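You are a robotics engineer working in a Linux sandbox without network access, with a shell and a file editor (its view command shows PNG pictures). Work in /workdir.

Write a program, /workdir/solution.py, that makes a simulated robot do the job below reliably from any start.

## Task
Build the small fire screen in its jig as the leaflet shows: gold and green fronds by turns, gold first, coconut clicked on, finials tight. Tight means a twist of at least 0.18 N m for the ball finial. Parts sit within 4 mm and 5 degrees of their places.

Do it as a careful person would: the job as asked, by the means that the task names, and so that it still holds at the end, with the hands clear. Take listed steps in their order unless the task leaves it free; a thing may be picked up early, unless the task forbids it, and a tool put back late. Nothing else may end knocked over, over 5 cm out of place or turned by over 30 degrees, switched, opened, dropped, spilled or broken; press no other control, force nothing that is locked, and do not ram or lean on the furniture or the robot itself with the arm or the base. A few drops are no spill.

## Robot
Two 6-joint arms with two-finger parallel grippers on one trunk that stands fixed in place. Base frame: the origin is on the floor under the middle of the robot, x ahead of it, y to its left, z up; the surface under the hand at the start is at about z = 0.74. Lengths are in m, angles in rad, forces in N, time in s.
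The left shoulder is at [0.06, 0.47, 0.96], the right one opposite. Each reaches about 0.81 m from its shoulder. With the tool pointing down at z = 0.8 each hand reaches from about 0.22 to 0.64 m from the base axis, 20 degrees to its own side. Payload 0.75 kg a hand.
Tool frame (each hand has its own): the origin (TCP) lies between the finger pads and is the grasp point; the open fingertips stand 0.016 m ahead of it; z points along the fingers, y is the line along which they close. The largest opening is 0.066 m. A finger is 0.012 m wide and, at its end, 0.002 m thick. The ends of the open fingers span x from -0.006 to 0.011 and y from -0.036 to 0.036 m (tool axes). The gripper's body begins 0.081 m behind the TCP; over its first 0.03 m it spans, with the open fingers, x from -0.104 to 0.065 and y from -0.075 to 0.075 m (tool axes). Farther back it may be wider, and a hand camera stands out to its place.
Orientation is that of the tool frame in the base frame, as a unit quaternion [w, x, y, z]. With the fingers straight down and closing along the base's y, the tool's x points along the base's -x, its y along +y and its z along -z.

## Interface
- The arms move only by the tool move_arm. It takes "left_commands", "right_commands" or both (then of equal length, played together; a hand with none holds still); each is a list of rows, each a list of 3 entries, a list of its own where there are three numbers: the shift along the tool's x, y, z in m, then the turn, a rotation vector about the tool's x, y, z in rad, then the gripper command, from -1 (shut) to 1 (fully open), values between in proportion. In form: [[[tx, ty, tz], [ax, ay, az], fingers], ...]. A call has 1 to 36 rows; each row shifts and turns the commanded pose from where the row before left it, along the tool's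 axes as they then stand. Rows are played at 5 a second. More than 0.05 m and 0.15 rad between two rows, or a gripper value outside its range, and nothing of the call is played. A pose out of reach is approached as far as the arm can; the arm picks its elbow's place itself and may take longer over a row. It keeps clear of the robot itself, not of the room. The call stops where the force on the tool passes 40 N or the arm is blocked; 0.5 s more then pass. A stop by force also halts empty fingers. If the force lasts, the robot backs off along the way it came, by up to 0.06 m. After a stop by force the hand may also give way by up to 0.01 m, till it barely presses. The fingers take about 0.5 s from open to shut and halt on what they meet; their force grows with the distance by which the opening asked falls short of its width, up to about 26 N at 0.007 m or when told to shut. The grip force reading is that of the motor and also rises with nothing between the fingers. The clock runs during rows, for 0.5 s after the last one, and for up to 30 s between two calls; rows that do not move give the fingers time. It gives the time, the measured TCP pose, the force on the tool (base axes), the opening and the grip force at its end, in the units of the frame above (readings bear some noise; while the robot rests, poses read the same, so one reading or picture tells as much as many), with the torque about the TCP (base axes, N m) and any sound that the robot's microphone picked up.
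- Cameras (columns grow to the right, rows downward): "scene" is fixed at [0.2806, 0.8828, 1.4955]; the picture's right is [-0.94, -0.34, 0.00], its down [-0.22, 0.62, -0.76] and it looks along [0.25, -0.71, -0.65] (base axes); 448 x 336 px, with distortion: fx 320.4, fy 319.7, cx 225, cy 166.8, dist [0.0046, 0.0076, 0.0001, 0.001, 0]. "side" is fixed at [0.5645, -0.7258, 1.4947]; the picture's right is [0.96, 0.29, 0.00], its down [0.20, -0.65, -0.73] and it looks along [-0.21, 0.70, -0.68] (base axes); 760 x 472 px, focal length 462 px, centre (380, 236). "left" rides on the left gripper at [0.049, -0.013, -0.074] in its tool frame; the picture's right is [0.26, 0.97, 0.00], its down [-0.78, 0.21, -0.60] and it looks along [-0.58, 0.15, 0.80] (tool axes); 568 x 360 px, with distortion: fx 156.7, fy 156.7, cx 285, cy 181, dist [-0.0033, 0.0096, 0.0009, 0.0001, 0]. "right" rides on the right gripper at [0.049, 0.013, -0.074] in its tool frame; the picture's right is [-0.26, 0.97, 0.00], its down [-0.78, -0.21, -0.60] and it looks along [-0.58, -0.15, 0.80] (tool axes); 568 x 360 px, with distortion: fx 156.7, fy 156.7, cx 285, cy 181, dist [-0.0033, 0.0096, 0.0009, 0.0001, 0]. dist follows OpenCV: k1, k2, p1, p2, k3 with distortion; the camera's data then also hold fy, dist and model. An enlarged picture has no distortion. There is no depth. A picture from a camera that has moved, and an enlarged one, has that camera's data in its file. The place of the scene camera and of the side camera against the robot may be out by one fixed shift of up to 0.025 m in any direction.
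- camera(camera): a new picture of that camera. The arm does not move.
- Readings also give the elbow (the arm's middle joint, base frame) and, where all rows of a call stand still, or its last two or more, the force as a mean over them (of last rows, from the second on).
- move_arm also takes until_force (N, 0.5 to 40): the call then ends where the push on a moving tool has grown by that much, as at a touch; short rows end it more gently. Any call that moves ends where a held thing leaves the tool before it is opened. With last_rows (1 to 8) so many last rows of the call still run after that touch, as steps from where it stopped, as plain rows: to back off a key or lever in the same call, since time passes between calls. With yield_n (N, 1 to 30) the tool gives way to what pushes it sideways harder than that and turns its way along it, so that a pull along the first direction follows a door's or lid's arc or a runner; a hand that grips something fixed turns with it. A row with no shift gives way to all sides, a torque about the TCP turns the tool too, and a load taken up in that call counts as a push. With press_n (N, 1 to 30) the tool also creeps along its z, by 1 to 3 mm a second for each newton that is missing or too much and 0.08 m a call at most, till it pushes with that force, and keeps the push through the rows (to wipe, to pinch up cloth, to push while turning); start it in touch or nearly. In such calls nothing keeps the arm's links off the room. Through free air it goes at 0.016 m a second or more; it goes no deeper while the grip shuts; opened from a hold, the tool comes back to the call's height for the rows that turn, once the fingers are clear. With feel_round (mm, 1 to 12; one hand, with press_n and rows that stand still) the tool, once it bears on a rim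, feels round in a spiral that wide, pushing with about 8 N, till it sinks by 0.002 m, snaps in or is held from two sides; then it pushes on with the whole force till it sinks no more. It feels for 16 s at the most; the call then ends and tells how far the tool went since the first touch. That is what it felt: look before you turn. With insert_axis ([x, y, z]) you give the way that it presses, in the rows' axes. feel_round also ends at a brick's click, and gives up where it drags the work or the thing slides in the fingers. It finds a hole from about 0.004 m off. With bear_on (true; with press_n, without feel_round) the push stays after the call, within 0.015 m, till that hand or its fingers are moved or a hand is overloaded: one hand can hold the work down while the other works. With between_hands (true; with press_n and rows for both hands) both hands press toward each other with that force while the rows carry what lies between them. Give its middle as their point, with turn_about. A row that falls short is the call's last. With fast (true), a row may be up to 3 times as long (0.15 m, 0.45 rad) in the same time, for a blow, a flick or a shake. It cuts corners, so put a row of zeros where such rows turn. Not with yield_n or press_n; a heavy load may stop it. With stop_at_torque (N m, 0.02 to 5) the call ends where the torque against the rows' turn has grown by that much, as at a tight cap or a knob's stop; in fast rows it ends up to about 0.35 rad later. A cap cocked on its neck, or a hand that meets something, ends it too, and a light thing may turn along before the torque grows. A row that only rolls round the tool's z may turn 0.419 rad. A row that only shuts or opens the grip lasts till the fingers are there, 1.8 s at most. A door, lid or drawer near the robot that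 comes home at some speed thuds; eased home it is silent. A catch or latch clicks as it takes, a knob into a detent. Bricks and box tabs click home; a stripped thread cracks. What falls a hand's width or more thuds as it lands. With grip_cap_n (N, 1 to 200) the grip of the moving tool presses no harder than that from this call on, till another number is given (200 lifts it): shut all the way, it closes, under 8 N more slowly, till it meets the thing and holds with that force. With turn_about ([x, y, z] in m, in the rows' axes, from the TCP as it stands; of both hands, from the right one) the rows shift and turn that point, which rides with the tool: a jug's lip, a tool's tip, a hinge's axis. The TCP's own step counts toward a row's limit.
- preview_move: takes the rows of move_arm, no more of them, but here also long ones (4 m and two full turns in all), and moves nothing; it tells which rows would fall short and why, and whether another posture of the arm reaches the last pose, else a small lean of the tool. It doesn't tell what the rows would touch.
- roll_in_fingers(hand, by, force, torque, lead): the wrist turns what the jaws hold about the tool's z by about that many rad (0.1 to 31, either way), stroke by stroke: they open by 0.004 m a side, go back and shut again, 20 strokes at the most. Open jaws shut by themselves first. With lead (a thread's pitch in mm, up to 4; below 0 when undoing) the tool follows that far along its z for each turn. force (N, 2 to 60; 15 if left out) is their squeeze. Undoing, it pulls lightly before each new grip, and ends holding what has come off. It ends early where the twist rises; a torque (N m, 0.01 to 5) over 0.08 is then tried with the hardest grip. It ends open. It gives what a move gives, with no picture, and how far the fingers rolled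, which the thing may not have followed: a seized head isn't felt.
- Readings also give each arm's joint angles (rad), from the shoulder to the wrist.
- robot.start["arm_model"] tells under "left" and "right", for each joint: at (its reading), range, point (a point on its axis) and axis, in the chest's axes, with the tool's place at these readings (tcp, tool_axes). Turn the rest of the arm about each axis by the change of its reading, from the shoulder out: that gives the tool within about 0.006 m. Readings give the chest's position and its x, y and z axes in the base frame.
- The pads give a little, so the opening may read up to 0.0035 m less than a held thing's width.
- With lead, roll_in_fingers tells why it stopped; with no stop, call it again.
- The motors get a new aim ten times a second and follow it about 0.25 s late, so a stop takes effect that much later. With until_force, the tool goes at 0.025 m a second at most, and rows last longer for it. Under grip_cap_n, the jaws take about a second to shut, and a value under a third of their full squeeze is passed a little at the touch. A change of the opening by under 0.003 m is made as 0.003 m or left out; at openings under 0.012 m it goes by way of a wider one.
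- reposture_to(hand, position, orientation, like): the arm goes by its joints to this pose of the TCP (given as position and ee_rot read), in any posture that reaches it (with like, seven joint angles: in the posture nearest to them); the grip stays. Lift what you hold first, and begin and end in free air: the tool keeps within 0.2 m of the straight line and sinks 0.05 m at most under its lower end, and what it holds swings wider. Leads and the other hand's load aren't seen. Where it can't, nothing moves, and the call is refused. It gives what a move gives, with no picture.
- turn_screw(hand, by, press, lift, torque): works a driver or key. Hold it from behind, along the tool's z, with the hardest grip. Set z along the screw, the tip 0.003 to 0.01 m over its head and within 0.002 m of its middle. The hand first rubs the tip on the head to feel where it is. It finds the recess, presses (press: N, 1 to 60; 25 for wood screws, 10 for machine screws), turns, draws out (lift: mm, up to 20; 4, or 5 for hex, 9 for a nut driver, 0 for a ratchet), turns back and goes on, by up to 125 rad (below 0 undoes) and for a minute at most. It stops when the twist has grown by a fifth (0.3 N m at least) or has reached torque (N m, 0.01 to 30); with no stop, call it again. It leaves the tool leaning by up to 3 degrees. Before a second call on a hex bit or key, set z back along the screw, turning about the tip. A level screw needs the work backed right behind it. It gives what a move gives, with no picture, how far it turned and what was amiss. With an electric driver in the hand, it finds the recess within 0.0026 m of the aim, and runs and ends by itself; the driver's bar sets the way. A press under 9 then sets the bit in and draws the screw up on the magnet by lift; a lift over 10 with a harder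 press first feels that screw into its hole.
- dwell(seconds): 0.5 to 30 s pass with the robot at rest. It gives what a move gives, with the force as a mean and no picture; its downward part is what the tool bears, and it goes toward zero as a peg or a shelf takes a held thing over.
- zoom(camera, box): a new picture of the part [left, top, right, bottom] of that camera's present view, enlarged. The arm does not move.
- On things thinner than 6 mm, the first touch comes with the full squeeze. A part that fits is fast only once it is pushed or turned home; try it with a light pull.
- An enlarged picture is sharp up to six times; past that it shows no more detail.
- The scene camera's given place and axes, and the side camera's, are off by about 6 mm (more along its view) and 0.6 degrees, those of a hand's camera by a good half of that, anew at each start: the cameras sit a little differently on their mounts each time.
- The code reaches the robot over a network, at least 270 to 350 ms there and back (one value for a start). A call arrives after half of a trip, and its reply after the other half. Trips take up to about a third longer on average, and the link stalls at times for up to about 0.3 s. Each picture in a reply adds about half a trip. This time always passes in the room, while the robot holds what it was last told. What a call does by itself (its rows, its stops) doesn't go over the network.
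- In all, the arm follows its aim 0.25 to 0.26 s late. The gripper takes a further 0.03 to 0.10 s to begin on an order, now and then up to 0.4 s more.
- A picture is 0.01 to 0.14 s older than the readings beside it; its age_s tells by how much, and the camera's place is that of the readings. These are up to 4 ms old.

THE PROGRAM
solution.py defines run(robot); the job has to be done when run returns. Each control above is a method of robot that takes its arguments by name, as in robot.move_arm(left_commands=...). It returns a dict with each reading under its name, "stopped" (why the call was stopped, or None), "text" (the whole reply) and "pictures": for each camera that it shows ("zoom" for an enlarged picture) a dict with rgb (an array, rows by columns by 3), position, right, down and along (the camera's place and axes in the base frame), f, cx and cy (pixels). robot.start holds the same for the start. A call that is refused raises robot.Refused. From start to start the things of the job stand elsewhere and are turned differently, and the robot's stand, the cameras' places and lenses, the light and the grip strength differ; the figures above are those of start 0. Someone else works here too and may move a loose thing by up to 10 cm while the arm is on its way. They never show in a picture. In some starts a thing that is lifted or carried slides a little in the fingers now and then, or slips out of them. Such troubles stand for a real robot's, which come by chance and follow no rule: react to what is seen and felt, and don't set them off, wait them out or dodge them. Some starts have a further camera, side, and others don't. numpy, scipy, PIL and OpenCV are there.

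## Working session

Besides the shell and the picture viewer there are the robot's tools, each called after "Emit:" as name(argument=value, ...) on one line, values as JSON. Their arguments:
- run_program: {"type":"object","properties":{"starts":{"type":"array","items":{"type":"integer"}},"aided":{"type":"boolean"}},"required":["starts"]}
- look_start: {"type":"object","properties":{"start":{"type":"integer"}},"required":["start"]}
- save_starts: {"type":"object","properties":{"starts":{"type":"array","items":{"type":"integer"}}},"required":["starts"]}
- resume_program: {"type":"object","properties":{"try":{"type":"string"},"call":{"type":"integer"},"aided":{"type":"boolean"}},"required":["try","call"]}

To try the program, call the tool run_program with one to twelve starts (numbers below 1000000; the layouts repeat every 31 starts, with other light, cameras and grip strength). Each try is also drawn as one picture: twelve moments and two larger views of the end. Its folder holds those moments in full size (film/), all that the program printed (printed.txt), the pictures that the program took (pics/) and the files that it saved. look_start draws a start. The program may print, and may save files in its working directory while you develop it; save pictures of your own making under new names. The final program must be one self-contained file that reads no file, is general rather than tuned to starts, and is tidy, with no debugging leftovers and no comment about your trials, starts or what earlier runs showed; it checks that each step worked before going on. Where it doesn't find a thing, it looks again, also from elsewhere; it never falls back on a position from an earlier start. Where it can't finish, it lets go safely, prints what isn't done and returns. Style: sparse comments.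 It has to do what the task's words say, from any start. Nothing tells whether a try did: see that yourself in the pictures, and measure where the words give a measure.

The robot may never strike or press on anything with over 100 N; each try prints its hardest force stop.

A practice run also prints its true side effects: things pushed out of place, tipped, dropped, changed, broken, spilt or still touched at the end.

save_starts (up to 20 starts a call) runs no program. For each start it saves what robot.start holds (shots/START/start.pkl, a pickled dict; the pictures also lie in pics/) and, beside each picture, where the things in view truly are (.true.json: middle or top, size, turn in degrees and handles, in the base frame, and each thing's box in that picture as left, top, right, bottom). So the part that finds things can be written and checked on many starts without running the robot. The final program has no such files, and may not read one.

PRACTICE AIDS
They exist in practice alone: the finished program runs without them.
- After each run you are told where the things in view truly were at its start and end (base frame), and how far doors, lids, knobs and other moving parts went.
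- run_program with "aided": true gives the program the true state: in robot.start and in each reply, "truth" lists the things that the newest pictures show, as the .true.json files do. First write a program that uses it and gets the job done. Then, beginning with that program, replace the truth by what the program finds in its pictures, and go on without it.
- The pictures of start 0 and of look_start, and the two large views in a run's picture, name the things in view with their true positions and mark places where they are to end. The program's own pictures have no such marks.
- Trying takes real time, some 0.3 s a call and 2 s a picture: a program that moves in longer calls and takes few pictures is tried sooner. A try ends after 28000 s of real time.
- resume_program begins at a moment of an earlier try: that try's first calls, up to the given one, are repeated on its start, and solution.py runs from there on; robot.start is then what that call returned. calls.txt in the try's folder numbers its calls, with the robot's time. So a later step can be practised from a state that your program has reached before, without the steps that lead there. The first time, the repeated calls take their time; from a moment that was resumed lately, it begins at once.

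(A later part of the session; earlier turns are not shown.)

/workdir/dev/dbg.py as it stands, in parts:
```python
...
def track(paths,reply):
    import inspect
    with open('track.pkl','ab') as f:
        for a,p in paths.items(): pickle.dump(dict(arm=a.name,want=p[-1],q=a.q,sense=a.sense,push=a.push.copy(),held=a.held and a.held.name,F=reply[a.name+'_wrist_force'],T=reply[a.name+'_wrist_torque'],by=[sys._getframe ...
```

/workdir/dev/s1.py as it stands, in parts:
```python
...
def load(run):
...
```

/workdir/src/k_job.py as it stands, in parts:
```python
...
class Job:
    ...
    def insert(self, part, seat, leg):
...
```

```bash
cd /workdir; cat dev/main.py dev/cfg.py dev/dbg.py; cat lg st; ls runs | tail -8; ls runs/010_start42 | head -30
```

```text
from lib import *
from rec import Rec
import traceback
def run(robot):
    r=Rec(robot); NOTE[0]=r.log; cnt=[0]
    def name(): cnt[0]+=1; return f'look_{r.n:04d}_{cnt[0]}.jpg'
    SHOW[0]=name
    cfg={}; exec(open('/workdir/dev/cfg.py').read(),globals(),cfg)
    here=os.path.basename(os.getcwd()); key=lambda d:np.round(np.concatenate([d['left_joint angles'],d['right_joint angles']]),3)
    if r.start['time_s']>0:
        fs=glob.glob(f'/workdir/runs/*_start{r.num}*/ck_*.pkl'); f=min(sorted(fs)[::-1],key=lambda f:round(abs(float(f.split('_')[-1][:-4])-r.start['time_s']),1))
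        d=pickle.load(open(f,'rb')); r.log('resume',f,r.start['time_s']); r.start=d['start']; r.n=d['n']
        for p in r.start['pictures'].values(): p['rgb']=np.zeros(p['shape'],np.uint8)
        J=Job(r); restore(J,d['snap'])
    else: J=Job(r)
    start={k:v for k,v in r.start.items() if k!='pictures'}; start['pictures']={c:{**{k:v for k,v in p.items() if k!='rgb'},'shape':p['rgb'].shape} for c,p in r.start['pictures'].items()}
    def ck(label):
        if r.lastname in('zoom','camera'): J.motion.call(r.dwell,seconds=.5)
        pickle.dump(dict(start=start,n=r.n,snap=snapshot(J)),open(f'ck_{r.n}_{r.time:.1f}.pkl','wb')); r.log('=====',label,'call',r.n)
    import lib; lib.checkpoint=ck; lib.REC=r
    try: cfg['go'](J,r,ck)
    except Exception: r.log('CRASH',traceback.format_exc()[-900:])
def go(J,r,ck):
    if not J.scene.jig.found: J.sight.survey(); ck('survey')
    for seat in J.seats[:13] if r.num in(42,38) else J.seats[:3]+J.seats[13:19]:
        if not seat.part: J.fill(seat); ck(seat.name)
"dev helpers that the #dev lines call"
np.set_printoptions(suppress=True,linewidth=200,precision=2)
SHOW=[None]
def miss(A,B): return f'{np.round((A[:3,3]-B[:3,3])*1e3,1)}mm {np.round(rotvec(A[:3,:3]@B[:3,:3].T)/DEG,1)}deg'
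def describe(leg):
    g=leg.grip; t=lambda q:round(np.arccos(-arm_links(q)[2][2,2])/DEG)
    return f'{leg.kind} {leg.arm.name} at {np.round(g.point*1e3).astype(int).tolist()} tilt {t(leg.q_from)}>{t(leg.q_to)} lee {leeway(leg.q_from):.2f} {leeway(leg.q_to):.2f} q4 {leg.q_from[4]:.1f} {leg.q_to[4]:.1f}'
def show(scene,views,part,matches,state):
    new=scene.belief.values; M=part.pose; scene.belief.values=state[0]; M0=part.pose; scene.belief.values=new
    note('look',part.name,[v.camera for v in views],miss(M,M0),' '.join(f'{getattr(b,"name","f")[:9]}:{m[0]:.2f}/{m[1]:.0f}' for b,m in matches.items() if m[1]>0))
    if SHOW[0] and views and any(m[1] for m in matches.values()):
        seen,like=scene.last; ims=[]; k=0; P={}
        for v,_,p,_ in seen: p.like=like[k:k+len(p)]; k+=len(p); P.setdefault(v,[]).append(p)
        for v in views:
            if v in P: p=Rows.join(P[v]); ims.append(draw(v,p,1,p.like>.1))
            else: ims.append(v.rgb[:,:,::-1])
        cv2.imwrite(SHOW[0](),tile([cv2.resize(i,(568,353),interpolation=cv2.INTER_AREA) if i.shape[1]>600 else i for i in ims],2),[1,88])
def snapshot(J):
    S=J.scene; ix=lambda b:None if b is None else 'ground' if b is S.ground else S.bodies.index(b) if b in S.bodies else 'tool'
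    return dict(belief=S.belief.state(),bodies=[(ix(b.parent),b.found,getattr(b,'sunk',0),b.wobble) for b in S.bodies],seats=[ix(s.part) for s in J.seats],
      casts={c:l.cast for c,l in J.sight.lenses.items()},
      arms=[({k:getattr(a,k,None) for k in 'play_slots opening sense q commanded width grip'.split()},ix(a.held)) for a in J.arms])
def restore(J,d):
    S=J.scene; S.belief.restore(d['belief']); ob=lambda i:None if i is None else S.ground if i in('ground','tool') else S.bodies[i]
    for b,(p,b.found,b.sunk,b.wobble) in zip(S.bodies,d['bodies']): b.parent=ob(p)
    for s,i in zip(J.seats,d['seats']): s.part=ob(i)
    for c,l in J.sight.lenses.items(): l.cast=d['casts'][c]
    for a,(v,h) in zip(J.arms,d['arms']):
        a.__dict__.update(v); a.held=ob(h); setq(a,a.q)
def setq(a,q):
    a.q=q; a.read({a.name+'_joint angles':np.insert(q*a.signs,2,0),a.name+'_position':arm_links(q)[2][:3,3]+a.shoulder,a.name+'_grip_width':a.width})
def track(paths,reply):
    import inspect
    with open('track.pkl','ab') as f:
        for a,p in paths.items(): pickle.dump(dict(arm=a.name,want=p[-1],q=a.q,sense=a.sense,push=a.push.copy(),held=a.held and a.held.name,F=reply[a.name+'_wrist_force'],T=reply[a.name+'_wrist_torque'],by=[sys._getframe(k).f_code.co_name for k in(2,3)],n=len(p),cmd=a.commanded),f)
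#!/bin/bash
# lg run [from-pattern] [n] : compact log
grep -v "] find\|] register\|survey {" /workdir/runs/$1/log.txt | grep -A${3:-40} -m1 -- "${2:-=====}" | sed -E "s/^\[([0-9]+) [0-9]+s c[0-9]+\]/\1/; s/'(.)(cene|ight|eft|ide)',? ?/\1/g; s/ f:[0-9.\/]+//g; s/ +/ /g; s/\[ /[/g; s/ \]/]/g; s/mm//; s/deg//" | cut -c1-${4:-150}
#!/bin/bash
# st prefix : one line per run
for d in /workdir/runs/$1*; do echo "${d##*start}: $(grep -c ===== $d/log.txt) $(tail -1 $d/log.txt | cut -c1-110) | $(grep -E 'TROUBLE|REFUSED' $d/log.txt | sed -E 's/^\[([0-9]+) [0-9]+s c[0-9]+\] TROUBLE/\1/; s/ the / /g' | cut -c1-60 | head -${2:-6} | tr '\n' ';')"; done
009_start31
009_start34
009_start38
009_start42
010_start31
010_start34
010_start38
010_start42
calls.pkl
calls.txt
ck_107_171.8.pkl
ck_140_219.3.pkl
ck_180_296.0.pkl
ck_213_344.9.pkl
ck_248_403.4.pkl
ck_284_453.9.pkl
ck_39_48.2.pkl
ck_78_125.7.pkl
film
film.png
log.txt
look_0042_1.jpg
look_0048_2.jpg
look_0052_3.jpg
look_0063_4.jpg
look_0066_5.jpg
look_0073_6.jpg
look_0077_7.jpg
look_0082_8.jpg
look_0087_9.jpg
look_0092_10.jpg
look_0095_11.jpg
look_0102_12.jpg
look_0106_13.jpg
look_0111_14.jpg
look_0116_15.jpg
look_0120_16.jpg
look_0123_17.jpg
```

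```bash
cd /workdir; ./lg 010_start42 "===== arching gold" 30 170; echo; ./lg 010_start38 "===== drooping gold" 30 190
```

```text
284 ===== arching gold frond call 284
284 plan arching green frond [inf 7.98] ['hand over right at [7, -34, 6] tilt 21>77 lee 0.37 0.45 q4 1.1 0.6', 'fit left at [0, 0, 4] tilt 21>73 lee 0.63 0.58 q4 1.3 1.0'
285 travel left 2 24 [2.4 1.9 2.1] [0.1 0.1 -0.2] [-0.08 -0.97 2.32 -0.52 1.19 0.73]
286 travel right 3 19 [-0.5 -2.2 0.3] [-0.1 0.3 -0.] [0.4 0.77 1.07 0.38 1.22 -1.39]
288 look arching green frond [rl] [0.3 -0.1 0.4] [0.7 1. 0.5] arching g:0.91/1362 green rac:0.90/1997
289 glide 0.0 [1.2 0.2 1.2] [0.1 -0.2 -0.1] [-4. -1.9 0.9] [-0.05 0.07 0.02]
290 grip arching green frond 4.6 2.0
292 glide 0.0 [0.7 -0.7 -0.2] [-0.2 -0. -0.3] [1.1 0. -2.6] [0.05 -0.05 -0.02]
292 TROUBLE the fingers missed the arching green frond
292 plan arching green frond [inf 9.27] ['hand over right at [8, -48, 4] tilt 2>28 lee 0.27 0.59 q4 1.4 1.0', 'fit left at [0, 0, 4] tilt 41>73 lee 0.69 0.58 q4 1.0 1.0']
293 travel right 3 31 [1.5 -1.3 0.2] [-0.2 0.2 0.] [0.51 0.92 0.75 0.02 1.51 2.01]
295 look arching green frond [rs] [-0.1 0.3 0.4] [-0.7 1.7 -0.3] arching g:0.95/1786 green rac:0.89/2737
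296 glide 0.0 [0.6 0.6 -1.5] [-0. -0.1 -0.4] [-2.6 -1.3 0.] [0.08 -0.05 -0.01]
297 grip arching green frond 5.3 2.0
299 glide 0.0 [-0. 1.7 0.1] [0. -0. -0.1] [0.7 0. -2.7] [0.06 -0.09 -0.01]
299 TROUBLE the fingers missed the arching green frond
299 plan arching green frond [inf 9.59] ['hand over right at [8, -48, 4] tilt 18>20 lee 0.36 0.64 q4 1.2 1.5', 'fit left at [0, 0, 4] tilt 91>73 lee 0.56 0.58 q4 1.2 1.0'
300 travel right 3 31 [1.3 -0.3 0.3] [0. -0.2 -0.2] [0.4 0.8 1. 0.32 1.29 -1.31]
302 look arching green frond [rl] [0.7 -0.8 -0.1] [-0.6 -1.6 0.4] arching g:0.83/1246 green rac:0.85/1937
303 glide 0.0 [-1.4 0.4 -0.2] [-0. 0.2 0.3] [-0.2 -1. 1.1] [-0.1 0.05 0.03]
304 grip arching green frond 5.3 2.0
306 glide 0.0 [0. 0.4 0.5] [-0.4 -0. 0.1] [0.8 -0.7 -2.1] [0.05 -0.09 -0.04]
306 TROUBLE the fingers missed the arching green frond
306 CRASH Traceback (most recent call last):
 File "/workdir/dev/main.py", line 21, in run
 try: cfg['go'](J,r,ck)
 ~~~~~~~~~^^^^^^^^
 File "<string>", line 4, in go
 File "/workdir/src/k_job.py", line 137, in fill
 raise RuntimeError('gave up') #dev
 ^^^^^^^^^^^^^^^^^^^^^^^^^^^^^

205 ===== drooping gold frond call 205
205 plan drooping green frond [8.45 7.94 inf] ['lay down right at [0, 0, 4] tilt 43>14 lee 0.32 0.43 q4 0.8 0.5', 'fit right at [0, 0, 4] tilt 9>58 lee 0.54 0.34 q4 0.6 0.6']
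206 travel left 2 15 [-0.8 0.5 1.4] [-0.3 -0.1 -0.2] [-0.1 -1.01 2.33 -0.55 1.16 0.71]
207 travel right 3 22 [-0.7 0.8 1.] [0.3 0.3 -0.2] [0.44 0.76 1.15 0.72 0.78 -1.19]
209 look drooping green frond [rs] [-0. 0.3 0.4] [-0.9 -0.5 0.3] drooping :0.85/1676 green rac:0.92/2071
210 glide 0.0 [-0.2 -0.5 -0.3] [-0.1 -0.2 0.2] [-5.6 -3.2 -0.5] [-0.02 0.08 0.03]
211 grip drooping green frond 19.6 20.800000000000004
212 glide 2 [0.9 1. 4.5] [0.4 -0.3 0.1] [0.2 0. -1.8] [0.1 -0.05 -0.02]
214 look drooping green frond [rl] [0.5 -0.6 0.2] [0.6 -0.4 0.5] drooping :0.79/1602 green rac:0.95/1434 foot rack:0.85/654
215 travel right 3 28 [1.8 0.1 0.6] [0.1 0.2 -0.2] [0.58 0.28 2.28 -0.43 0.62 -0.8]
217 look drooping green frond [rs] [-0.7 -1.2 -0.1] [-0.4 0. -0.7] drooping :0.85/1736 foot rack:0.99/1241
218 glide 0.0 [1.3 0.3 1.8] [0.1 -0.3 0.4] [-1.7 -0.7 7.8] [-0.04 0.06 -0.05]
220 glide 0.0 [0.4 -0.3 1.2] [0.1 -0.3 0.2] [0.7 0.1 -2.4] [0.01 -0.09 0.05]
222 look drooping green frond [rl] [-2.6 -1.2 0.4] [-7.5 33.7 5.3] drooping :0.69/1490 foot rack:0.96/1825 green rac:0.95/375
222 plan drooping green frond [inf inf inf] []
222 TROUBLE no grip brings the drooping green frond to its place
222 plan drooping green frond [inf inf inf] []
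222 TROUBLE no grip brings the drooping green frond to its place
222 CRASH Traceback (most recent call last):
 File "/workdir/dev/main.py", line 21, in run
 try: cfg['go'](J,r,ck)
 ~~~~~~~~~^^^^^^^^
 File "<string>", line 4, in go
 File "/workdir/src/k_job.py", line 137, in fill
 raise RuntimeError('gave up') #dev
 ^^^^^^^^^^^^^^^^^^^^^^^^^^^^^
RuntimeError: gave up
```

```bash
cd /workdir; grep -n "=====" runs/010_start34/log.txt | tail -3; ./lg 010_start34 "plan panel" 40 190; echo; ./lg 010_start31 "plan panel" 60 190
```

```text
144:[168 242s c18] ===== socketed rail call 168
177:[206 311s c22] ===== upright call 206
205:[236 357s c23] ===== upright call 236
236 plan panel [1.73] ['fit left at [0, 0, 198] tilt 42>42 lee 0.20 0.29 q4 0.3 1.3']
237 travel right 2 15 [-0.6 0.8 0.4] [-0.1 -0. -0.1] [0.4 -0.92 2.31 0.3 1.02 -0.46]
238 travel left 2 12 [-1.1 0.7 -0.9] [0. -0.2 -0.] [0.31 -0.33 2.32 -0.27 0.43 0.35]
240 look panel [sl] [0.2 1.2 1.4] [0.4 -0.2 -0.1] panel:0.97/2165 panel rac:0.95/933
241 glide 0.0 [-1. 0. -0.6] [-0.2 0.2 0.] [-2.4 -1.1 0.4] [-0.02 0.13 -0.07]
242 grip panel 4.8 4.8
243 glide 2 [-1.6 -0.2 -4.4] [-0.2 0.4 -0.1] [1.5 0. -7.1] [0.04 -0.05 0.03]
245 look panel [sl] [1. -0.2 0.3] [0.1 -0.2 0.3] panel:0.98/2168 panel rac:0.95/995 gold rack:0.95/164
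247 travel left 3 42 [0.9 -0.7 -4.1] [-0. 0.7 0.4] [-0.44 0.74 0.65 -0.63 1.37 1.18]
250 look panel [ssr] [-3.6 7.4 -2.1] [3.4 1. 2.6] panel:0.24/2242 socketed :0.91/2697 foot:0.91/269 jig:0.86/2064
251 look panel [ssrl] [-3.8 43.3 -1.7] [12.4 0.4 2.2] panel:0.51/2321 socketed :0.82/3252 foot:0.87/281 jig:0.87/2139
252 STOP move_arm stopped in row 6 (left hand): the arm was blocked; the coanded pose is now the measured one
252 TROUBLE a move was stopped: stopped in row 6 (left hand): the arm was blocked; the coanded pose is now the measured one
252 plan panel [0.67] ['fit left at [1, 3, 205] tilt 51>54 lee 0.31 0.38 q4 1.2 1.2']
253 travel left 2 5 [8.4 -1.7 -39.5] [1.7 2.6 0.2] [-0.39 0.73 0.86 -0.88 1.24 1.42]
256 look panel [ssr] [0.9 -3.6 1.6] [-1.2 -0. 0.4] panel:0.53/2379 socketed :0.91/3111 foot:0.87/232 jig:0.94/1856
257 look panel [ssrl] [4.4 10.5 11.3] [4.4 -0.4 -0.9] panel:0.80/2525 socketed :0.87/3377 foot:0.90/238 jig:0.93/1961
258 STOP move_arm stopped in row 5 (left hand): the arm was blocked; the coanded pose is now the measured one
258 TROUBLE a move was stopped: stopped in row 5 (left hand): the arm was blocked; the coanded pose is now the measured one
258 plan panel [39.44 inf] ['lay down left at [-2, 0, 196] tilt 55>32 lee 0.37 1.01 q4 1.2 1.1', 'fit left at [-20, 0, 198] tilt 47>43 lee 0.81 0.35 q4 1.4 1.3']
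260 travel left 4 59 [6.6 2. 11.6] [0.4 -3.1 0.8] [1.12 0.1 2.04 -0.62 1.23 -0.94]
262 look panel [ss] [-1.1 -5.7 -0.8] [1.4 -2. -1.4] panel:0.05/1798 panel rac:0.91/1255 gold rack:1.00/36
264 look panel [sslr] [-19. -19.4 -2.4] [-1.4 5.5 -5.] panel:0.10/2831 panel rac:0.79/1881 gold rack:1.00/108
264 TROUBLE the panel is not where it was expected
264 CRASH Traceback (most recent call last):
 File "/workdir/dev/main.py", line 21, in run
 try: cfg['go'](J,r,ck)
 ~~~~~~~~~^^^^^^^^
 File "<string>", line 4, in go
 File "/workdir/src/k_job.py", line 137, in fill
 raise RuntimeError('gave up') #dev
 ^^^^^^^^^^^^^^^^^^^^^^^^^^^^^
RuntimeError: gave up


218 plan panel [1.55] ['fit left at [0, 0, 198] tilt 42>42 lee 0.36 0.26 q4 0.5 1.3']
219 travel right 2 17 [-0.4 0.8 1.3] [-0.1 -0.1 -0.1] [0.1 -0.98 2.33 0.53 1.18 -0.74]
220 travel left 2 14 [-0.4 -1.9 -1.5] [-0.1 0.1 -0.1] [0.37 0.04 1.94 -0.53 0.54 0.72]
222 look panel [ss] [0.1 0.3 0.9] [0.1 -0.1 -0.1] panel:0.98/2337 panel rac:0.91/708
223 glide 0.0 [-1.3 -0.1 -0.9] [0.1 0. 0.] [-3.3 -1. 0.3] [-0.03 0.06 -0.06]
224 grip panel 4.6 4.8
225 glide 2 [-0.3 -0.3 -4.8] [-0.3 0.7 -0.1] [-0.2 -0.1 -7.8] [0. -0.09 0.07]
227 look panel [ss] [0.9 0.6 0.5] [0.2 -0.2 0.3] panel:0.97/2528 panel rac:0.90/1222 gold rack:0.89/137
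228 travel left 3 34 [-0.8 1.1 -7.] [0.3 0.8 0.2] [-0.44 0.75 0.64 -0.63 1.39 1.16]
231 look panel [ssr] [-1.4 -0.2 -0.2] [0.4 0.5 -0.] panel:0.90/2110 socketed :0.92/2029 foot:0.89/224 jig:0.88/1601
232 glide 0.0 [8. 2.4 -41.8] [1.8 2.1 -0.8] [25.7 -10.6 -3.9] [0.11 -0.41 -0.11]
234 look panel [ss] [1.8 -1.8 0.3] [-1.1 -0.7 1.1] panel:0.74/676 socketed :0.48/1400 foot:0.77/162 jig:0.88/1601
235 glide 0.0 [6. 2.8 -24.3] [1.1 1.6 0.] [18.2 -7.8 -7.] [-0.22 -0.43 0.01]
236 STOP move_arm stopped in row 4 (left hand): the arm was blocked; the coanded pose is now the measured one
236 TROUBLE a move was stopped: stopped in row 4 (left hand): the arm was blocked; the coanded pose is now the measured one
236 plan panel [1.02] ['fit left at [2, 0, 197] tilt 40>41 lee 0.21 0.27 q4 1.4 1.3']
237 travel left 2 4 [2.5 1.6 -1.8] [0.1 0.2 0.5] [-0.44 0.74 0.64 -0.62 1.39 1.16]
240 look panel [ssr] [-1. -3.5 -1.3] [-0.2 0.3 -0.8] panel:0.89/2282 socketed :0.91/1973 foot:0.80/196 jig:0.85/1519
241 glide 0.0 [4. 2.8 -18.6] [1.1 0.7 -0.4] [10.4 -4.2 -3.6] [0.09 -0.33 0.05]
243 look panel [ss] [0.7 -0.9 -0.2] [-0.8 -0.2 0.5] panel:0.66/727 socketed :0.79/1424 foot:0.97/181 jig:0.81/1325
245 look panel [ssrl] [5.6 -1.4 -0.] [-0.4 -1.7 0.8] panel:0.84/1627 socketed :0.87/2396 foot:0.98/313 jig:0.84/1672
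246 glide 0.0 [4.9 4.3 -9.5] [0.5 -0.2 -0.1] [2.9 -0.7 -7.5] [0.03 -0.52 0.12]
247 glide 0.0 [4.7 4.4 -7.7] [0.5 -0.1 -0.1] [2.9 -0.1 -7.5] [0. -0.51 0.07]
248 glide 0.0 [3.5 3.5 -4.2] [0.4 -0.1 -0.1] [4.1 -0.2 -7.7] [0. -0.58 0.09]
249 glide 0 [-5.8 -7. -1.8] [0.2 1.6 0.3] [8.6 -4.5 -2.6] [0.09 0.04 -0.04]
249 level 0 13.2 11.4
250 glide -3 [-5.4 -6.9 -5.4] [0.4 2. 0.3] [8.4 -4.8 -3.6] [0.07 0.07 -0.08]
250 level 0 2.1 -3.2
251 glide 0.0 [-5.9 -6.9 -1.3] [0.1 1.6 0.2] [9.6 -4.2 -3.6] [0.08 0.02 -0.04]
253 look panel [ss] [-4. -1.9 0.3] [-0.4 1.3 -0.6] panel:0.88/1138 socketed :0.92/1645 foot:0.88/190 jig:0.94/1328
253 held at [-15.5 -8.7 -4.1] [-0.2 3.3 -0.4]
255 glide 0.0 [-5.8 -7.3 5.2] [-0.7 1.2 0.3] [0.8 0.3 -1.8] [0.02 -0.07 0.02]
257 look panel [ss] [1.3 -1.1 -0.] [1. 2.2 -0.1] panel:0.52/1228 socketed :0.95/1643 foot:0.88/186 jig:0.90/1320
259 look panel [ssrl] [-0.3 -5. -11.1] [-7.6 0.8 0.3] panel:0.91/2673 socketed :0.92/2060 foot:0.96/324 jig:0.89/2402
259 seated panel [-15.9 -14.2 -15.5] [-8. 3.9 -0.3]
260 ===== panel call 260
260 plan plain rail [1.97] ['fit left at [0, 0, 12] tilt 27>27 lee 0.36 0.31 q4 1.6 1.2']
261 travel left 3 33 [-10.7 -12.6 12.] [-0.6 1. 0.] [-0.96 0.87 0.99 -0.12 1.76 -2.47]
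263 look plain rail [sr] [-1.3 0.3 1.3] [0.2 4.1 0.1] plain rai:0.91/2059 rail rack:1.00/2359
264 glide 0.0 [-1.6 -12.2 19.9] [-2. -0.3 0.5] [6.6 -5.8 6.9] [0. -0.07 -0.03]
265 glide 0.0 [-4.4 -6.1 6.1] [-0.5 0.6 0.6] [-0.8 1.5 0.8] [-0.11 -0.08 0.04]
266 glide 0.0 [-4.6 -3.4 1.8] [-0.2 0.5 0.3] [2. -2.3 0.7] [0.06 0.1 0.02]
267 glide 0.0 [-3.6 -2.1 0.9] [-0.1 0.3 -0.2] [1.8 -1.5 1.] [0.1 0.11 0.]
268 grip plain rail 21.5 21.8
269 glide 2 [-1.3 -1.5 2.8] [-0. 0.3 0.2] [-0.4 -0.4 -5.2] [-0.07 -0.09 -0.04]
271 look plain rail [lr] [-2.7 -0.1 0.8] [-0.4 0.4 0.1] plain rai:0.84/2459 rail rack:0.30/1178 jig:1.00/376
273 travel left 3 40 [-1.8 -2.9 0.3] [-0. -0. -0.1] [-0.63 0.6 0.67 -0.08 1.41 0.98]
276 look plain rail [lss] [0.5 -1.7 -0.5] [-0.4 0.2 0.] plain rai:0.80/2869 upright:0.87/685 foot:0.86/166 jig:0.69/903 upright:0.85/352 foot:0.67/72
277 glide 0.0 [-1.6 -1.4 0.8] [-0.1 0.2 -0.1] [7.3 -4.5 -0.1] [0.05 0.08 0.03]
279 look plain rail [ls] [-0.3 0.3 0.1] [-0.1 0.1 0.] plain rai:0.87/2442 upright:0.93/488 foot:0.96/128 jig:0.63/661 upright:0.67/60 foot:0.78/72
280 glide 0.0 [-0.6 -0.6 0.1] [0.3 -0.1 -0.2] [7.2 -3.9 -1.] [0.04 0.08 -0.03]
281 glide 0 [-0.1 -0.2 2.4] [-0.2 -0.1 -0.2] [7. -5.7 0.6] [0.27 0.03 0.03]
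281 level 0 29.0 31.4
282 glide -3 [0.3 0.4 0.4] [0. 0. -0.2] [6. -3.3 -0.3] [0.04 0. -0.07]
282 level 0 25.0 25.4
283 glide -3 [0.3 0.8 8.9] [-0.4 -0.9 -0.3] [6.5 -4.8 4.2] [0.22 0.09 -0.07]
283 level 0 16.1 25.0
284 glide -5 [0.5 -0.1 1.1] [-0.1 0. -0.1] [6.1 -3.4 3.7] [0.12 0.1 -0.04]
284 level 1 15.6 25.2
285 glide 0.0 [-1.6 0.1 0.3] [-0. 0.4 0.3] [1.1 -0.5 -2.8] [-0.16 -0.08 0.]
287 look plain rail [ls] [0.5 0.9 -0.3] [4.2 -1.8 1.5] plain rai:0.86/2133 upright:0.96/531 foot:0.90/114 jig:0.61/642 upright:0.00/8 foot:0.82/68
```

```bash
cd /workdir; rm -f v/*; cat mont.py dev/mont.py 2>/dev/null | head -20; ls runs/010_start31 | grep -E "look_02[2-5]"; sed -n '226,238p' runs/010_start31/calls.txt | cut -c1-250; cat dev/rec.py
```

```text
import sys
from PIL import Image, ImageDraw
def mont(files,out,cols=2,scale=1,labels=True):
    ims=[Image.open(f).convert('RGB') for f in files]
    ims=[i.resize((int(i.width*scale),int(i.height*scale)),Image.LANCZOS) for i in ims]
    w=max(i.width for i in ims);h=max(i.height for i in ims)
    rows=(len(ims)+cols-1)//cols
    M=Image.new('RGB',(w*cols,h*rows))
    for k,i in enumerate(ims):
        if labels: ImageDraw.Draw(i).text((2,2),'/'.join(files[k].split('/')[-3:]),fill=(255,255,0))
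        M.paste(i,((k%cols)*w,(k//cols)*h))
    M.save(out)
if __name__=='__main__':
    mont(sys.argv[4:],sys.argv[1],int(sys.argv[2]),float(sys.argv[3]))
look_0222_34.jpg
look_0227_35.jpg
look_0231_36.jpg
look_0234_37.jpg
look_0240_38.jpg
look_0243_39.jpg
look_0245_40.jpg
look_0253_41.jpg
look_0257_42.jpg
look_0259_43.jpg
226 345.2 s zoom
227 345.8 s zoom
228 353.9 s move_arm
229 354.2 s zoom
230 354.7 s zoom
231 355.2 s zoom
232 357.3 s move_arm
233 357.6 s zoom
234 358.1 s zoom
235 360.2 s move_arm
236 362.1 s move_arm
237 363.8 s move_arm
238 364.2 s zoom
"records all calls of a run"
import os,pickle,time,numpy as np,cv2
class Rec:
    def __init__(s,robot,n=0):
        s.robot=robot; s.lastname=''; s.start=robot.start; s.Refused=robot.Refused; s.n=n; s.t0=time.time(); s.time=robot.start.get('time_s',0); s.truth=robot.start.get('truth')
        s.num=int(os.getcwd().split('start')[-1].split('_')[0])
        s.f=open('log.txt','w'); s.save('start',{},robot.start)
    def log(s,*a):
        print(f'[{s.n} {s.time:.0f}s c{time.process_time():.0f}]',*a,file=s.f,flush=True)
    def save(s,name,kw,r):
        d={k:v for k,v in r.items() if k!='pictures'}
        d['pictures']={c:{k:v for k,v in p.items() if k!='rgb'} for c,p in r.get('pictures',{}).items()}
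        with open('calls.pkl','ab') as f: pickle.dump(dict(name=name,kw=kw,r=d,n=s.n,wall=time.time()-s.t0),f)
    def __getattr__(s,name):
        if name.startswith('_'): raise AttributeError(name)
        def call(**kw):
            try: r=getattr(s.robot,name)(**kw)
            except s.Refused as e: s.log('REFUSED',name,e); raise
            s.lastname=name; s.n+=1; s.time=r.get('time_s',s.time)
            if r.get('truth'): s.truth=r['truth']
            if r['stopped']: s.log('STOP',name,r['stopped'])
            s.save(name,kw,r); return r
        return call
```

```bash
cd /workdir; python mont.py v/a.png 1 1 runs/010_start31/look_0231_36.jpg runs/010_start31/look_0234_37.jpg; cat > dev/cl.py <<'E'
import pickle,sys
def calls(run):
    f=open(f'/workdir/runs/{run}/calls.pkl','rb'); out=[]
    while True:
        try: out.append(pickle.load(f))
        except EOFError: return out
if __name__=='__main__':
    import numpy as np
    np.set_printoptions(suppress=True,linewidth=200,precision=3)
    for c in calls(sys.argv[1]):
        if int(sys.argv[2])<=c['n']<=int(sys.argv[3]) and c['name']!='zoom':
            for a in ('left','right'):
                if a+'_commands' in c['kw'] or c['kw'].get('hand')==a:
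                    r=c['r']; print(c['n'],c['name'],a,len(c['kw'].get(a+'_commands',[])),*[np.array(r[a+k]) for k in('_position','_joint angles','_wrist_force','_wrist_torque','_grip_width')],r['stopped'])
E
python dev/cl.py 010_start31 228 241
```

```text
228 move_arm left 34 [0.561 0.109 1.041] [ 0.436  0.752  0.     0.644  0.632  1.391 -1.157] [-8.2  3.4 -7.2] [-0.06 -0.06  0.06] 0.0046 None
232 move_arm left 5 [0.547 0.113 1.   ] [ 0.429  0.738  0.     0.801  0.672  1.365 -1.19 ] [ 25.7 -10.6  -3.9] [ 0.11 -0.41 -0.11] 0.005 None
235 move_arm left 5 [0.544 0.111 1.016] [ 0.438  0.737  0.     0.744  0.654  1.41  -1.148] [18.2 -7.8 -7. ] [-0.22 -0.43  0.01] 0.005 None
236 move_arm left 4 [0.544 0.112 1.018] [ 0.438  0.735  0.     0.742  0.651  1.41  -1.154] [-3.9  1.1 -5.1] [-0.27 -0.32  0.09] 0.005 stopped in row 4 (left hand): the arm was blocked; the commanded pose is now the measured one
237 move_arm left 4 [0.561 0.11  1.047] [ 0.438  0.74   0.     0.644  0.616  1.386 -1.162] [-0.3  1.1 -4.1] [ 0.01  0.09 -0.04] 0.0046 None
241 move_arm left 5 [0.545 0.114 1.023] [ 0.433  0.731  0.     0.731  0.648  1.419 -1.14 ] [10.4 -4.2 -3.6] [ 0.09 -0.33  0.05] 0.005 None
```

View /workdir/v/a.png

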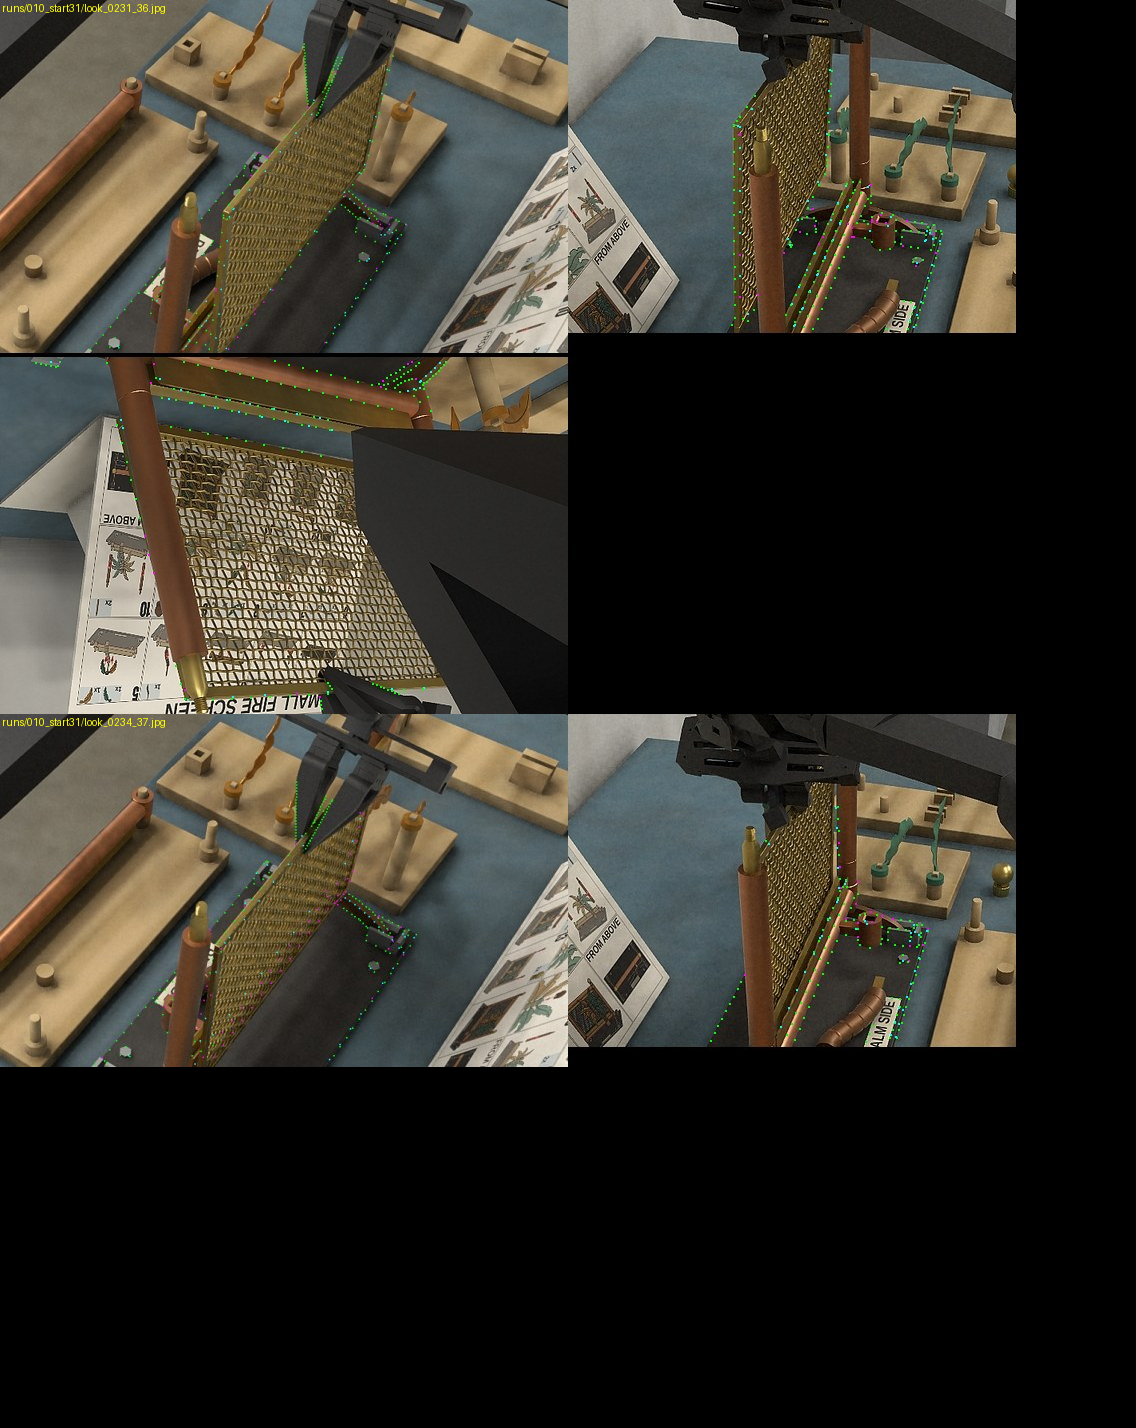

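```bash
cd /workdir; cat > dev/tk.py <<'E'
import pickle,sys,numpy as np
np.set_printoptions(suppress=True,linewidth=220,precision=3)
def tracks(run):
    f=open(f'/workdir/runs/{run}/track.pkl','rb'); out=[]
    while True:
        try: out.append(pickle.load(f))
        except EOFError: return out
if __name__=='__main__':
    for t in tracks(sys.argv[1]):
        if t['held']==sys.argv[2]: print(t['by'][0],t['want'],np.round((t['q']-t['want'])*1e3).astype(int),t['F'],t['cmd'][:3,3])
E
python dev/tk.py 010_start31 panel; echo; python dev/tk.py 010_start34 panel; python - <<'E'
import sys; sys.path.insert(0,'/workdir/dev')
from cl import calls
import numpy as np
np.set_printoptions(suppress=True,linewidth=220,precision=4)
for c in calls('010_start31'):
    if c['n'] in (232,235):
        print(np.array([r[0]+r[1]+[r[2]] for r in c['kw']['left_commands']])); print(c['r']['text'][:300])
E
```

```text
glide [ 0.347  0.098  1.804 -0.456  0.595  0.616] [ 0  9 -1  2  4 -2] [-0.2, -0.1, -7.8] [0.487 0.122 0.073]
travel [-0.435  0.747  0.635 -0.636  1.392  1.158] [-1  5  9  4 -1 -1] [-8.2, 3.4, -7.2] [ 0.5   -0.364  0.099]
glide [-0.437  0.667  0.803 -0.678  1.37   1.159] [ 7 71 -2  6 -5 31] [25.7, -10.6, -3.9] [ 0.475 -0.361  0.109]
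glide [-0.445  0.694  0.748 -0.658  1.409  1.139] [ 7 43 -4  4  1  9] [18.2, -7.8, -7.0] [ 0.474 -0.363  0.112]
travel [-0.442  0.733  0.65  -0.619  1.386  1.169] [ 3  6 -6  3  0 -7] [-0.3, 1.1, -4.1] [ 0.496 -0.363  0.122]
glide [-0.438  0.705  0.726 -0.657  1.422  1.122] [ 4 27  6  9 -3 18] [10.4, -4.2, -3.6] [ 0.477 -0.36   0.109]
glide [-0.442  0.718  0.696 -0.654  1.456  1.107] [ 9 12  6  5 -7 19] [2.9, -0.7, -7.5] [ 0.473 -0.361  0.114]
glide [-0.442  0.718  0.695 -0.654  1.456  1.106] [ 9 12  1  5 -2 15] [2.9, -0.1, -7.5] [ 0.473 -0.361  0.114]
glide [-0.442  0.718  0.695 -0.654  1.456  1.106] [ 7 11 -9  4  5  8] [4.1, -0.2, -7.7] [ 0.473 -0.361  0.114]
glide [-0.442  0.709  0.745 -0.657  1.424  1.13 ] [-15   8 -10  -1  11 -34] [8.6, -4.5, -2.6] [ 0.474 -0.361  0.1  ]
glide [-0.443  0.702  0.794 -0.661  1.39   1.156] [-14  14  -9   0  11 -35] [8.4, -4.8, -3.6] [ 0.477 -0.359  0.084]
glide [-0.443  0.7    0.816 -0.662  1.374  1.167] [-13   8  -9  -4  12 -31] [9.6, -4.2, -3.6] [ 0.476 -0.359  0.083]

glide [ 0.288 -0.253  2.193 -0.224  0.484  0.285] [ 2  3  9 -6 -4  8] [1.5, 0.0, -7.1] [0.388 0.093 0.068]
travel [-0.44   0.735  0.65  -0.626  1.375  1.183] [-1  8 -2 -1 -2 -3] [-3.4, 2.2, -5.1] [ 0.499 -0.366  0.102]
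travel [-0.386  0.654  0.873 -0.885  1.242  1.417] [  1  72 -14   9  -5   2] [13.1, -5.5, -5.6] [ 0.496 -0.363  0.133]
travel [ 1.108  0.114  2.042 -0.573  1.217 -0.976] [ 16 -12  -5 -52   9  32] [-1.3, -1.2, 13.7] [ 0.232  0.236 -0.041]
[[-0.0096 -0.0015 -0.0191 -0.0446 -0.0291  0.0204 -1.    ]
 [-0.0017 -0.0139  0.0014  0.05    0.0027 -0.0375 -1.    ]
 [-0.     -0.0102 -0.0002  0.0393  0.0006 -0.0357 -1.    ]
 [ 0.0042  0.0015  0.0051 -0.007  -0.003   0.0052 -1.    ]
 [ 0.      0.      0.      0.      0.      0.     -1.    ]]
time_s: 357.3
left_position: [0.547, 0.1129, 0.9996]
left_ee_rot: [0.226, 0.659, 0.667, -0.264]
left_wrist_force: [25.7, -10.6, -3.9]
left_wrist_torque: [0.11, -0.41, -0.11]
left_grip_width: 0.005
left_gripper_force: 30.6
left_joint angles: [0.429, 0.738, 0.0, 0.801, 0.672, 1.365, -1.19]
left_elbow:
[[ 0.0043  0.0028  0.0043  0.0063  0.0156  0.0035 -1.    ]
 [-0.0075 -0.0027 -0.0068 -0.005  -0.0026  0.0057 -1.    ]
 [-0.0076 -0.0027 -0.0068 -0.005  -0.0026  0.0057 -1.    ]
 [-0.0076 -0.0026 -0.0068 -0.005  -0.0026  0.0057 -1.    ]
 [ 0.      0.      0.      0.      0.      0.     -1.    ]]
time_s: 360.2
left_position: [0.5438, 0.1108, 1.0165]
left_ee_rot: [0.223, 0.661, 0.667, -0.261]
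left_wrist_force: [18.2, -7.8, -7.0]
left_wrist_torque: [-0.22, -0.43, 0.01]
left_grip_width: 0.005
left_gripper_force: 31.4
left_joint angles: [0.438, 0.737, 0.0, 0.744, 0.654, 1.41, -1.148]
left_elbow:
```

```bash
cd /workdir; ls . dev ck | tr '\n' ' '; echo; cat dev/lib.py | head -60; cat dev/p1.py; cat dev/w1.py
```

```text
.: ck dev lg mont.py pics runs shots solution.py src st start0 tr.py v  ck: w31.pkl w32.pkl w33.pkl w34.pkl w35.pkl w36.pkl w37.pkl w38.pkl w39.pkl w40.pkl w41.pkl w42.pkl  dev: __pycache__ ba.py cal.pkl cfg.py cl.py col.pkl dbg.py e1.py e2.py e3.py ed.py ex.py fit.txt fr.pkl fx.pkl hv.py hx.pkl lib.py main.py ms.py obs.pkl p1.py p2.py p3.py rec.py s1.py s2.py s3.py s4.py s5.py t1.py t10.py t11.py t12.py t13.py t2.py t3.py t4.py t5.py t6.py t7.py t8.py t9.py tk.py w1.py 
import os
os.environ['OPENBLAS_NUM_THREADS']='1'
import glob,pickle,json,re,time,sys
NOTE=[print]
def note(*a): NOTE[0](*a)
for _f in sorted(glob.glob('/workdir/src/[a-y]_*.py')): exec(compile(open(_f).read(),_f,'exec'))
from ms import tile,rect
exec(open('/workdir/dev/dbg.py').read())
def calls(run):
    out=[];f=open(f'/workdir/runs/{run}/calls.pkl','rb')
    try:
        while 1: out.append(pickle.load(f))
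    except EOFError: pass
    files=sorted([x for x in glob.glob(f'/workdir/runs/{run}/pics/*.png') if '/000_' not in x],key=lambda s:int(s.split('/')[-1].split('_')[0]))
    k=0;last=None
    for c in out:
        if 'left_position' in c['r']: last=c['r']
        c['last']=last
        if c['name'] in('zoom','camera') and k<len(files): c['file']=files[k];k+=1
    return out
def getview(c):
    p=dict(list(c['r']['pictures'].values())[0]); p['rgb']=np.ascontiguousarray(cv2.imread(c['file'])[:,:,::-1])
    return mkview(p,c['kw']['camera'])
def mkview(p,cam):
    p=dict(p)
    if 'dist' in p:
        K=np.array([[p['f'],0,p['cx']-.5],[0,p['fy'],p['cy']-.5],[0,0,1]]);K2=K.copy();K2[1,1]=p['f']
        p['rgb']=cv2.undistort(p['rgb'],K,np.array(p['dist']),None,K2)
    v=View(p,cam); v.p=p; return v
def draw(view,p,scale=1,good=None):
    im=cv2.resize(view.rgb[:,:,::-1],None,fx=scale,fy=scale,interpolation=cv2.INTER_CUBIC)
    for k,u in enumerate(p.uv):
        x,y=np.round((u+.5)*scale-.5).astype(int)
        col=((0,255,0) if p.rim[k] else (255,255,0)) if good is None or good[k] else (255,0,255)
        if 0<=y<im.shape[0] and 0<=x<im.shape[1]: im[y:y+2,x:x+2]=col
    return im
def planar(x,y,yaw,z=TABLE_Z): return pose(rz(yaw),(x,y,z))
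def from_truth(tr):
    "rack poses from the true part places"
    g=lambda n:[t for t in tr if t['name']==n]; c=lambda n:np.array(g(n)[0]['centre'])
    out={}
    yaw=(g('plain copper rail')[0]['yaw']+90)*DEG
    out['rail_rack']=planar(*c('plain copper rail')[:2],yaw)@shift(.045)
    for col,sg in(('gold',1),('green',-1)):
        yaw=np.median([t['yaw']+90 for t in tr if col in t['name']])*DEG
        out[col+'_rack']=planar(*c(f'arching {col} frond')[:2],yaw)@shift(-.035,-sg*.047)
    u=g('copper upright'); out['foot_rack']=planar(*np.mean([t['centre'][:2] for t in u],0),(u[0]['yaw']+90)*DEG)
    out['panel_rack']=planar(*c('brass mesh panel')[:2],g('brass mesh panel')[0]['yaw']*DEG)
    return out
"planner dry run on surveyed worlds"
from lib import *
class Fake:
    class Refused(Exception): pass
    def __init__(s,run):
        s.cs=calls(run); s.start=s.cs[0]['r']; s.k=0
        for c,p in s.start['pictures'].items(): p['rgb']=cv2.imread(f'/workdir/runs/{run}/pics/000_{c}.png') if os.path.exists(f'/workdir/runs/{run}/pics/000_{c}.png') else np.zeros({'scene':(336,448,3),'side':(472,760,3)}.get(c,(360,568,3)))
def world(n):
    f=f'/workdir/ck/w{n}.pkl'; r=Fake(f'007_start{n}'); J=Job(r); S=J.scene
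    if os.path.exists(f): restore(J,pickle.load(open(f,'rb'))); return J
    V=[]
    for c in r.cs[1:19]:
        if 'left_position' in c['r']:
            if len(V)>=10: break
            for a in J.arms: a.read(c['r'])
        if 'file' in c:
            p=dict(c['r']['pictures']['zoom']); p['rgb']=np.ascontiguousarray(cv2.imread(c['file'])[:,:,::-1]); n=c['kw']['camera']
            for a in J.arms: a.pictured=True
            V.append(View(p,n,J.sight.frame(n),J.sight.robot_solids()))
    V.sort(key=lambda v:v.camera not in J.sight.hands)
    J.motion.sweep=lambda *a:0; J.sight.tour=lambda:V; J.sight.search=lambda part,clues:(setattr(part,'found',False),part.put(S.ground,np.eye(4),0),S.find(part,clues,.5,60))
    NOTE[0]=lambda *a:0; J.sight.survey()
    for b in S.bodies:
        if getattr(b,'stands',0): b.put(S.ground,shift(*b.middle[:2],TABLE_Z),doubt(1,1))
    for a in J.arms: a.q=a.solve(lookouts(a.side)[-1],1)
    pickle.dump(snapshot(J),open(f,'wb')); restore(J,snapshot(J)); return J
def dry(J,route=False):
    out=[]
    for seat in J.seats:
        part=J.choose(seat); t=time.time()
        try:
            if not part.known: raise Trouble('unknown')
            legs=J.planner.legs(part,seat.pose()@seat.spins,seat.way()); txt=f'{J.planner.cost:.0f}'+''.join(l.arm.name[0].upper()+{'fit':'','lay down':'_','hand over':'>'}[l.kind] for l in legs)
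        except Trouble as e: txt='XXX' if part.known else '?'
        (len(txt)>2 or txt[0]>'5') and out.append(''.join(w[:2] for w in seat.name.split()[:2])+':'+txt+(f'({time.time()-t:.0f}s)' if time.time()-t>5 else ''))
        h=seat.hosts[0].part; part.put(h,inv(h.pose)@seat.pose(),doubt(.1,.1)); part.found=True; seat.part=part
    return ' '.join(out)
if __name__=='__main__':
  for n in sys.argv[1:]:
    J=world(n); NOTE[0]=print if len(sys.argv)==2 else lambda *a:0; t=time.time()
    print(n,J.scene.jig.pose[:2,3],dry(J),round(time.time()-t))
from lib import *
def tracks(d):
    out=[];f=open(d+'/track.pkl','rb')
    try:
        while 1: out.append(pickle.load(f))
    except EOFError: return out
if __name__=='__main__':
  W={}
  for d in sorted(sum([glob.glob(f'/workdir/runs/{p}*') for p in sys.argv[1:]],[])):
    T=tracks(d)
    for arm in('left','right'):
        R=[t for t in T if t['arm']==arm and (t['by'][0] in('travel','sweep') or t['by'][1] in('home_in','let_go'))]
        e=np.array([t['q']-t['want'] for t in R])*1e3; s=np.array([t['sense'] for t in R]); k=(e*s).sum(0)/(s*s).sum(0)
        if len(W)<12 and '009' in d: print(d[-2:],arm[0],len(R),'over',k.round(1),'sd',(e-k*s).std(0).round(1),'lag1',(np.sum((e-k*s)[1:]*(e-k*s)[:-1],0)/np.sum((e-k*s)**2,0)).round(1))
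        for t in R:
            tw=joint_twists(t['q']); tip=arm_links(t['q'])[2][:3,3]; tau=joint_torques(tw,tip,np.array(t['F']))+tw[:,:3]@t['T']; g=joint_torques(tw,tip,-EZ)
            W.setdefault(str(t['held']),[]).append((tau[1:3]+t['sense'][1:3]*[1.3,1.2])@g[1:3]/(g[1:3]@g[1:3]))
  for k,v in W.items(): print(k,len(v),round(np.mean(v),2),round(np.std(v),2),end='; ')
```

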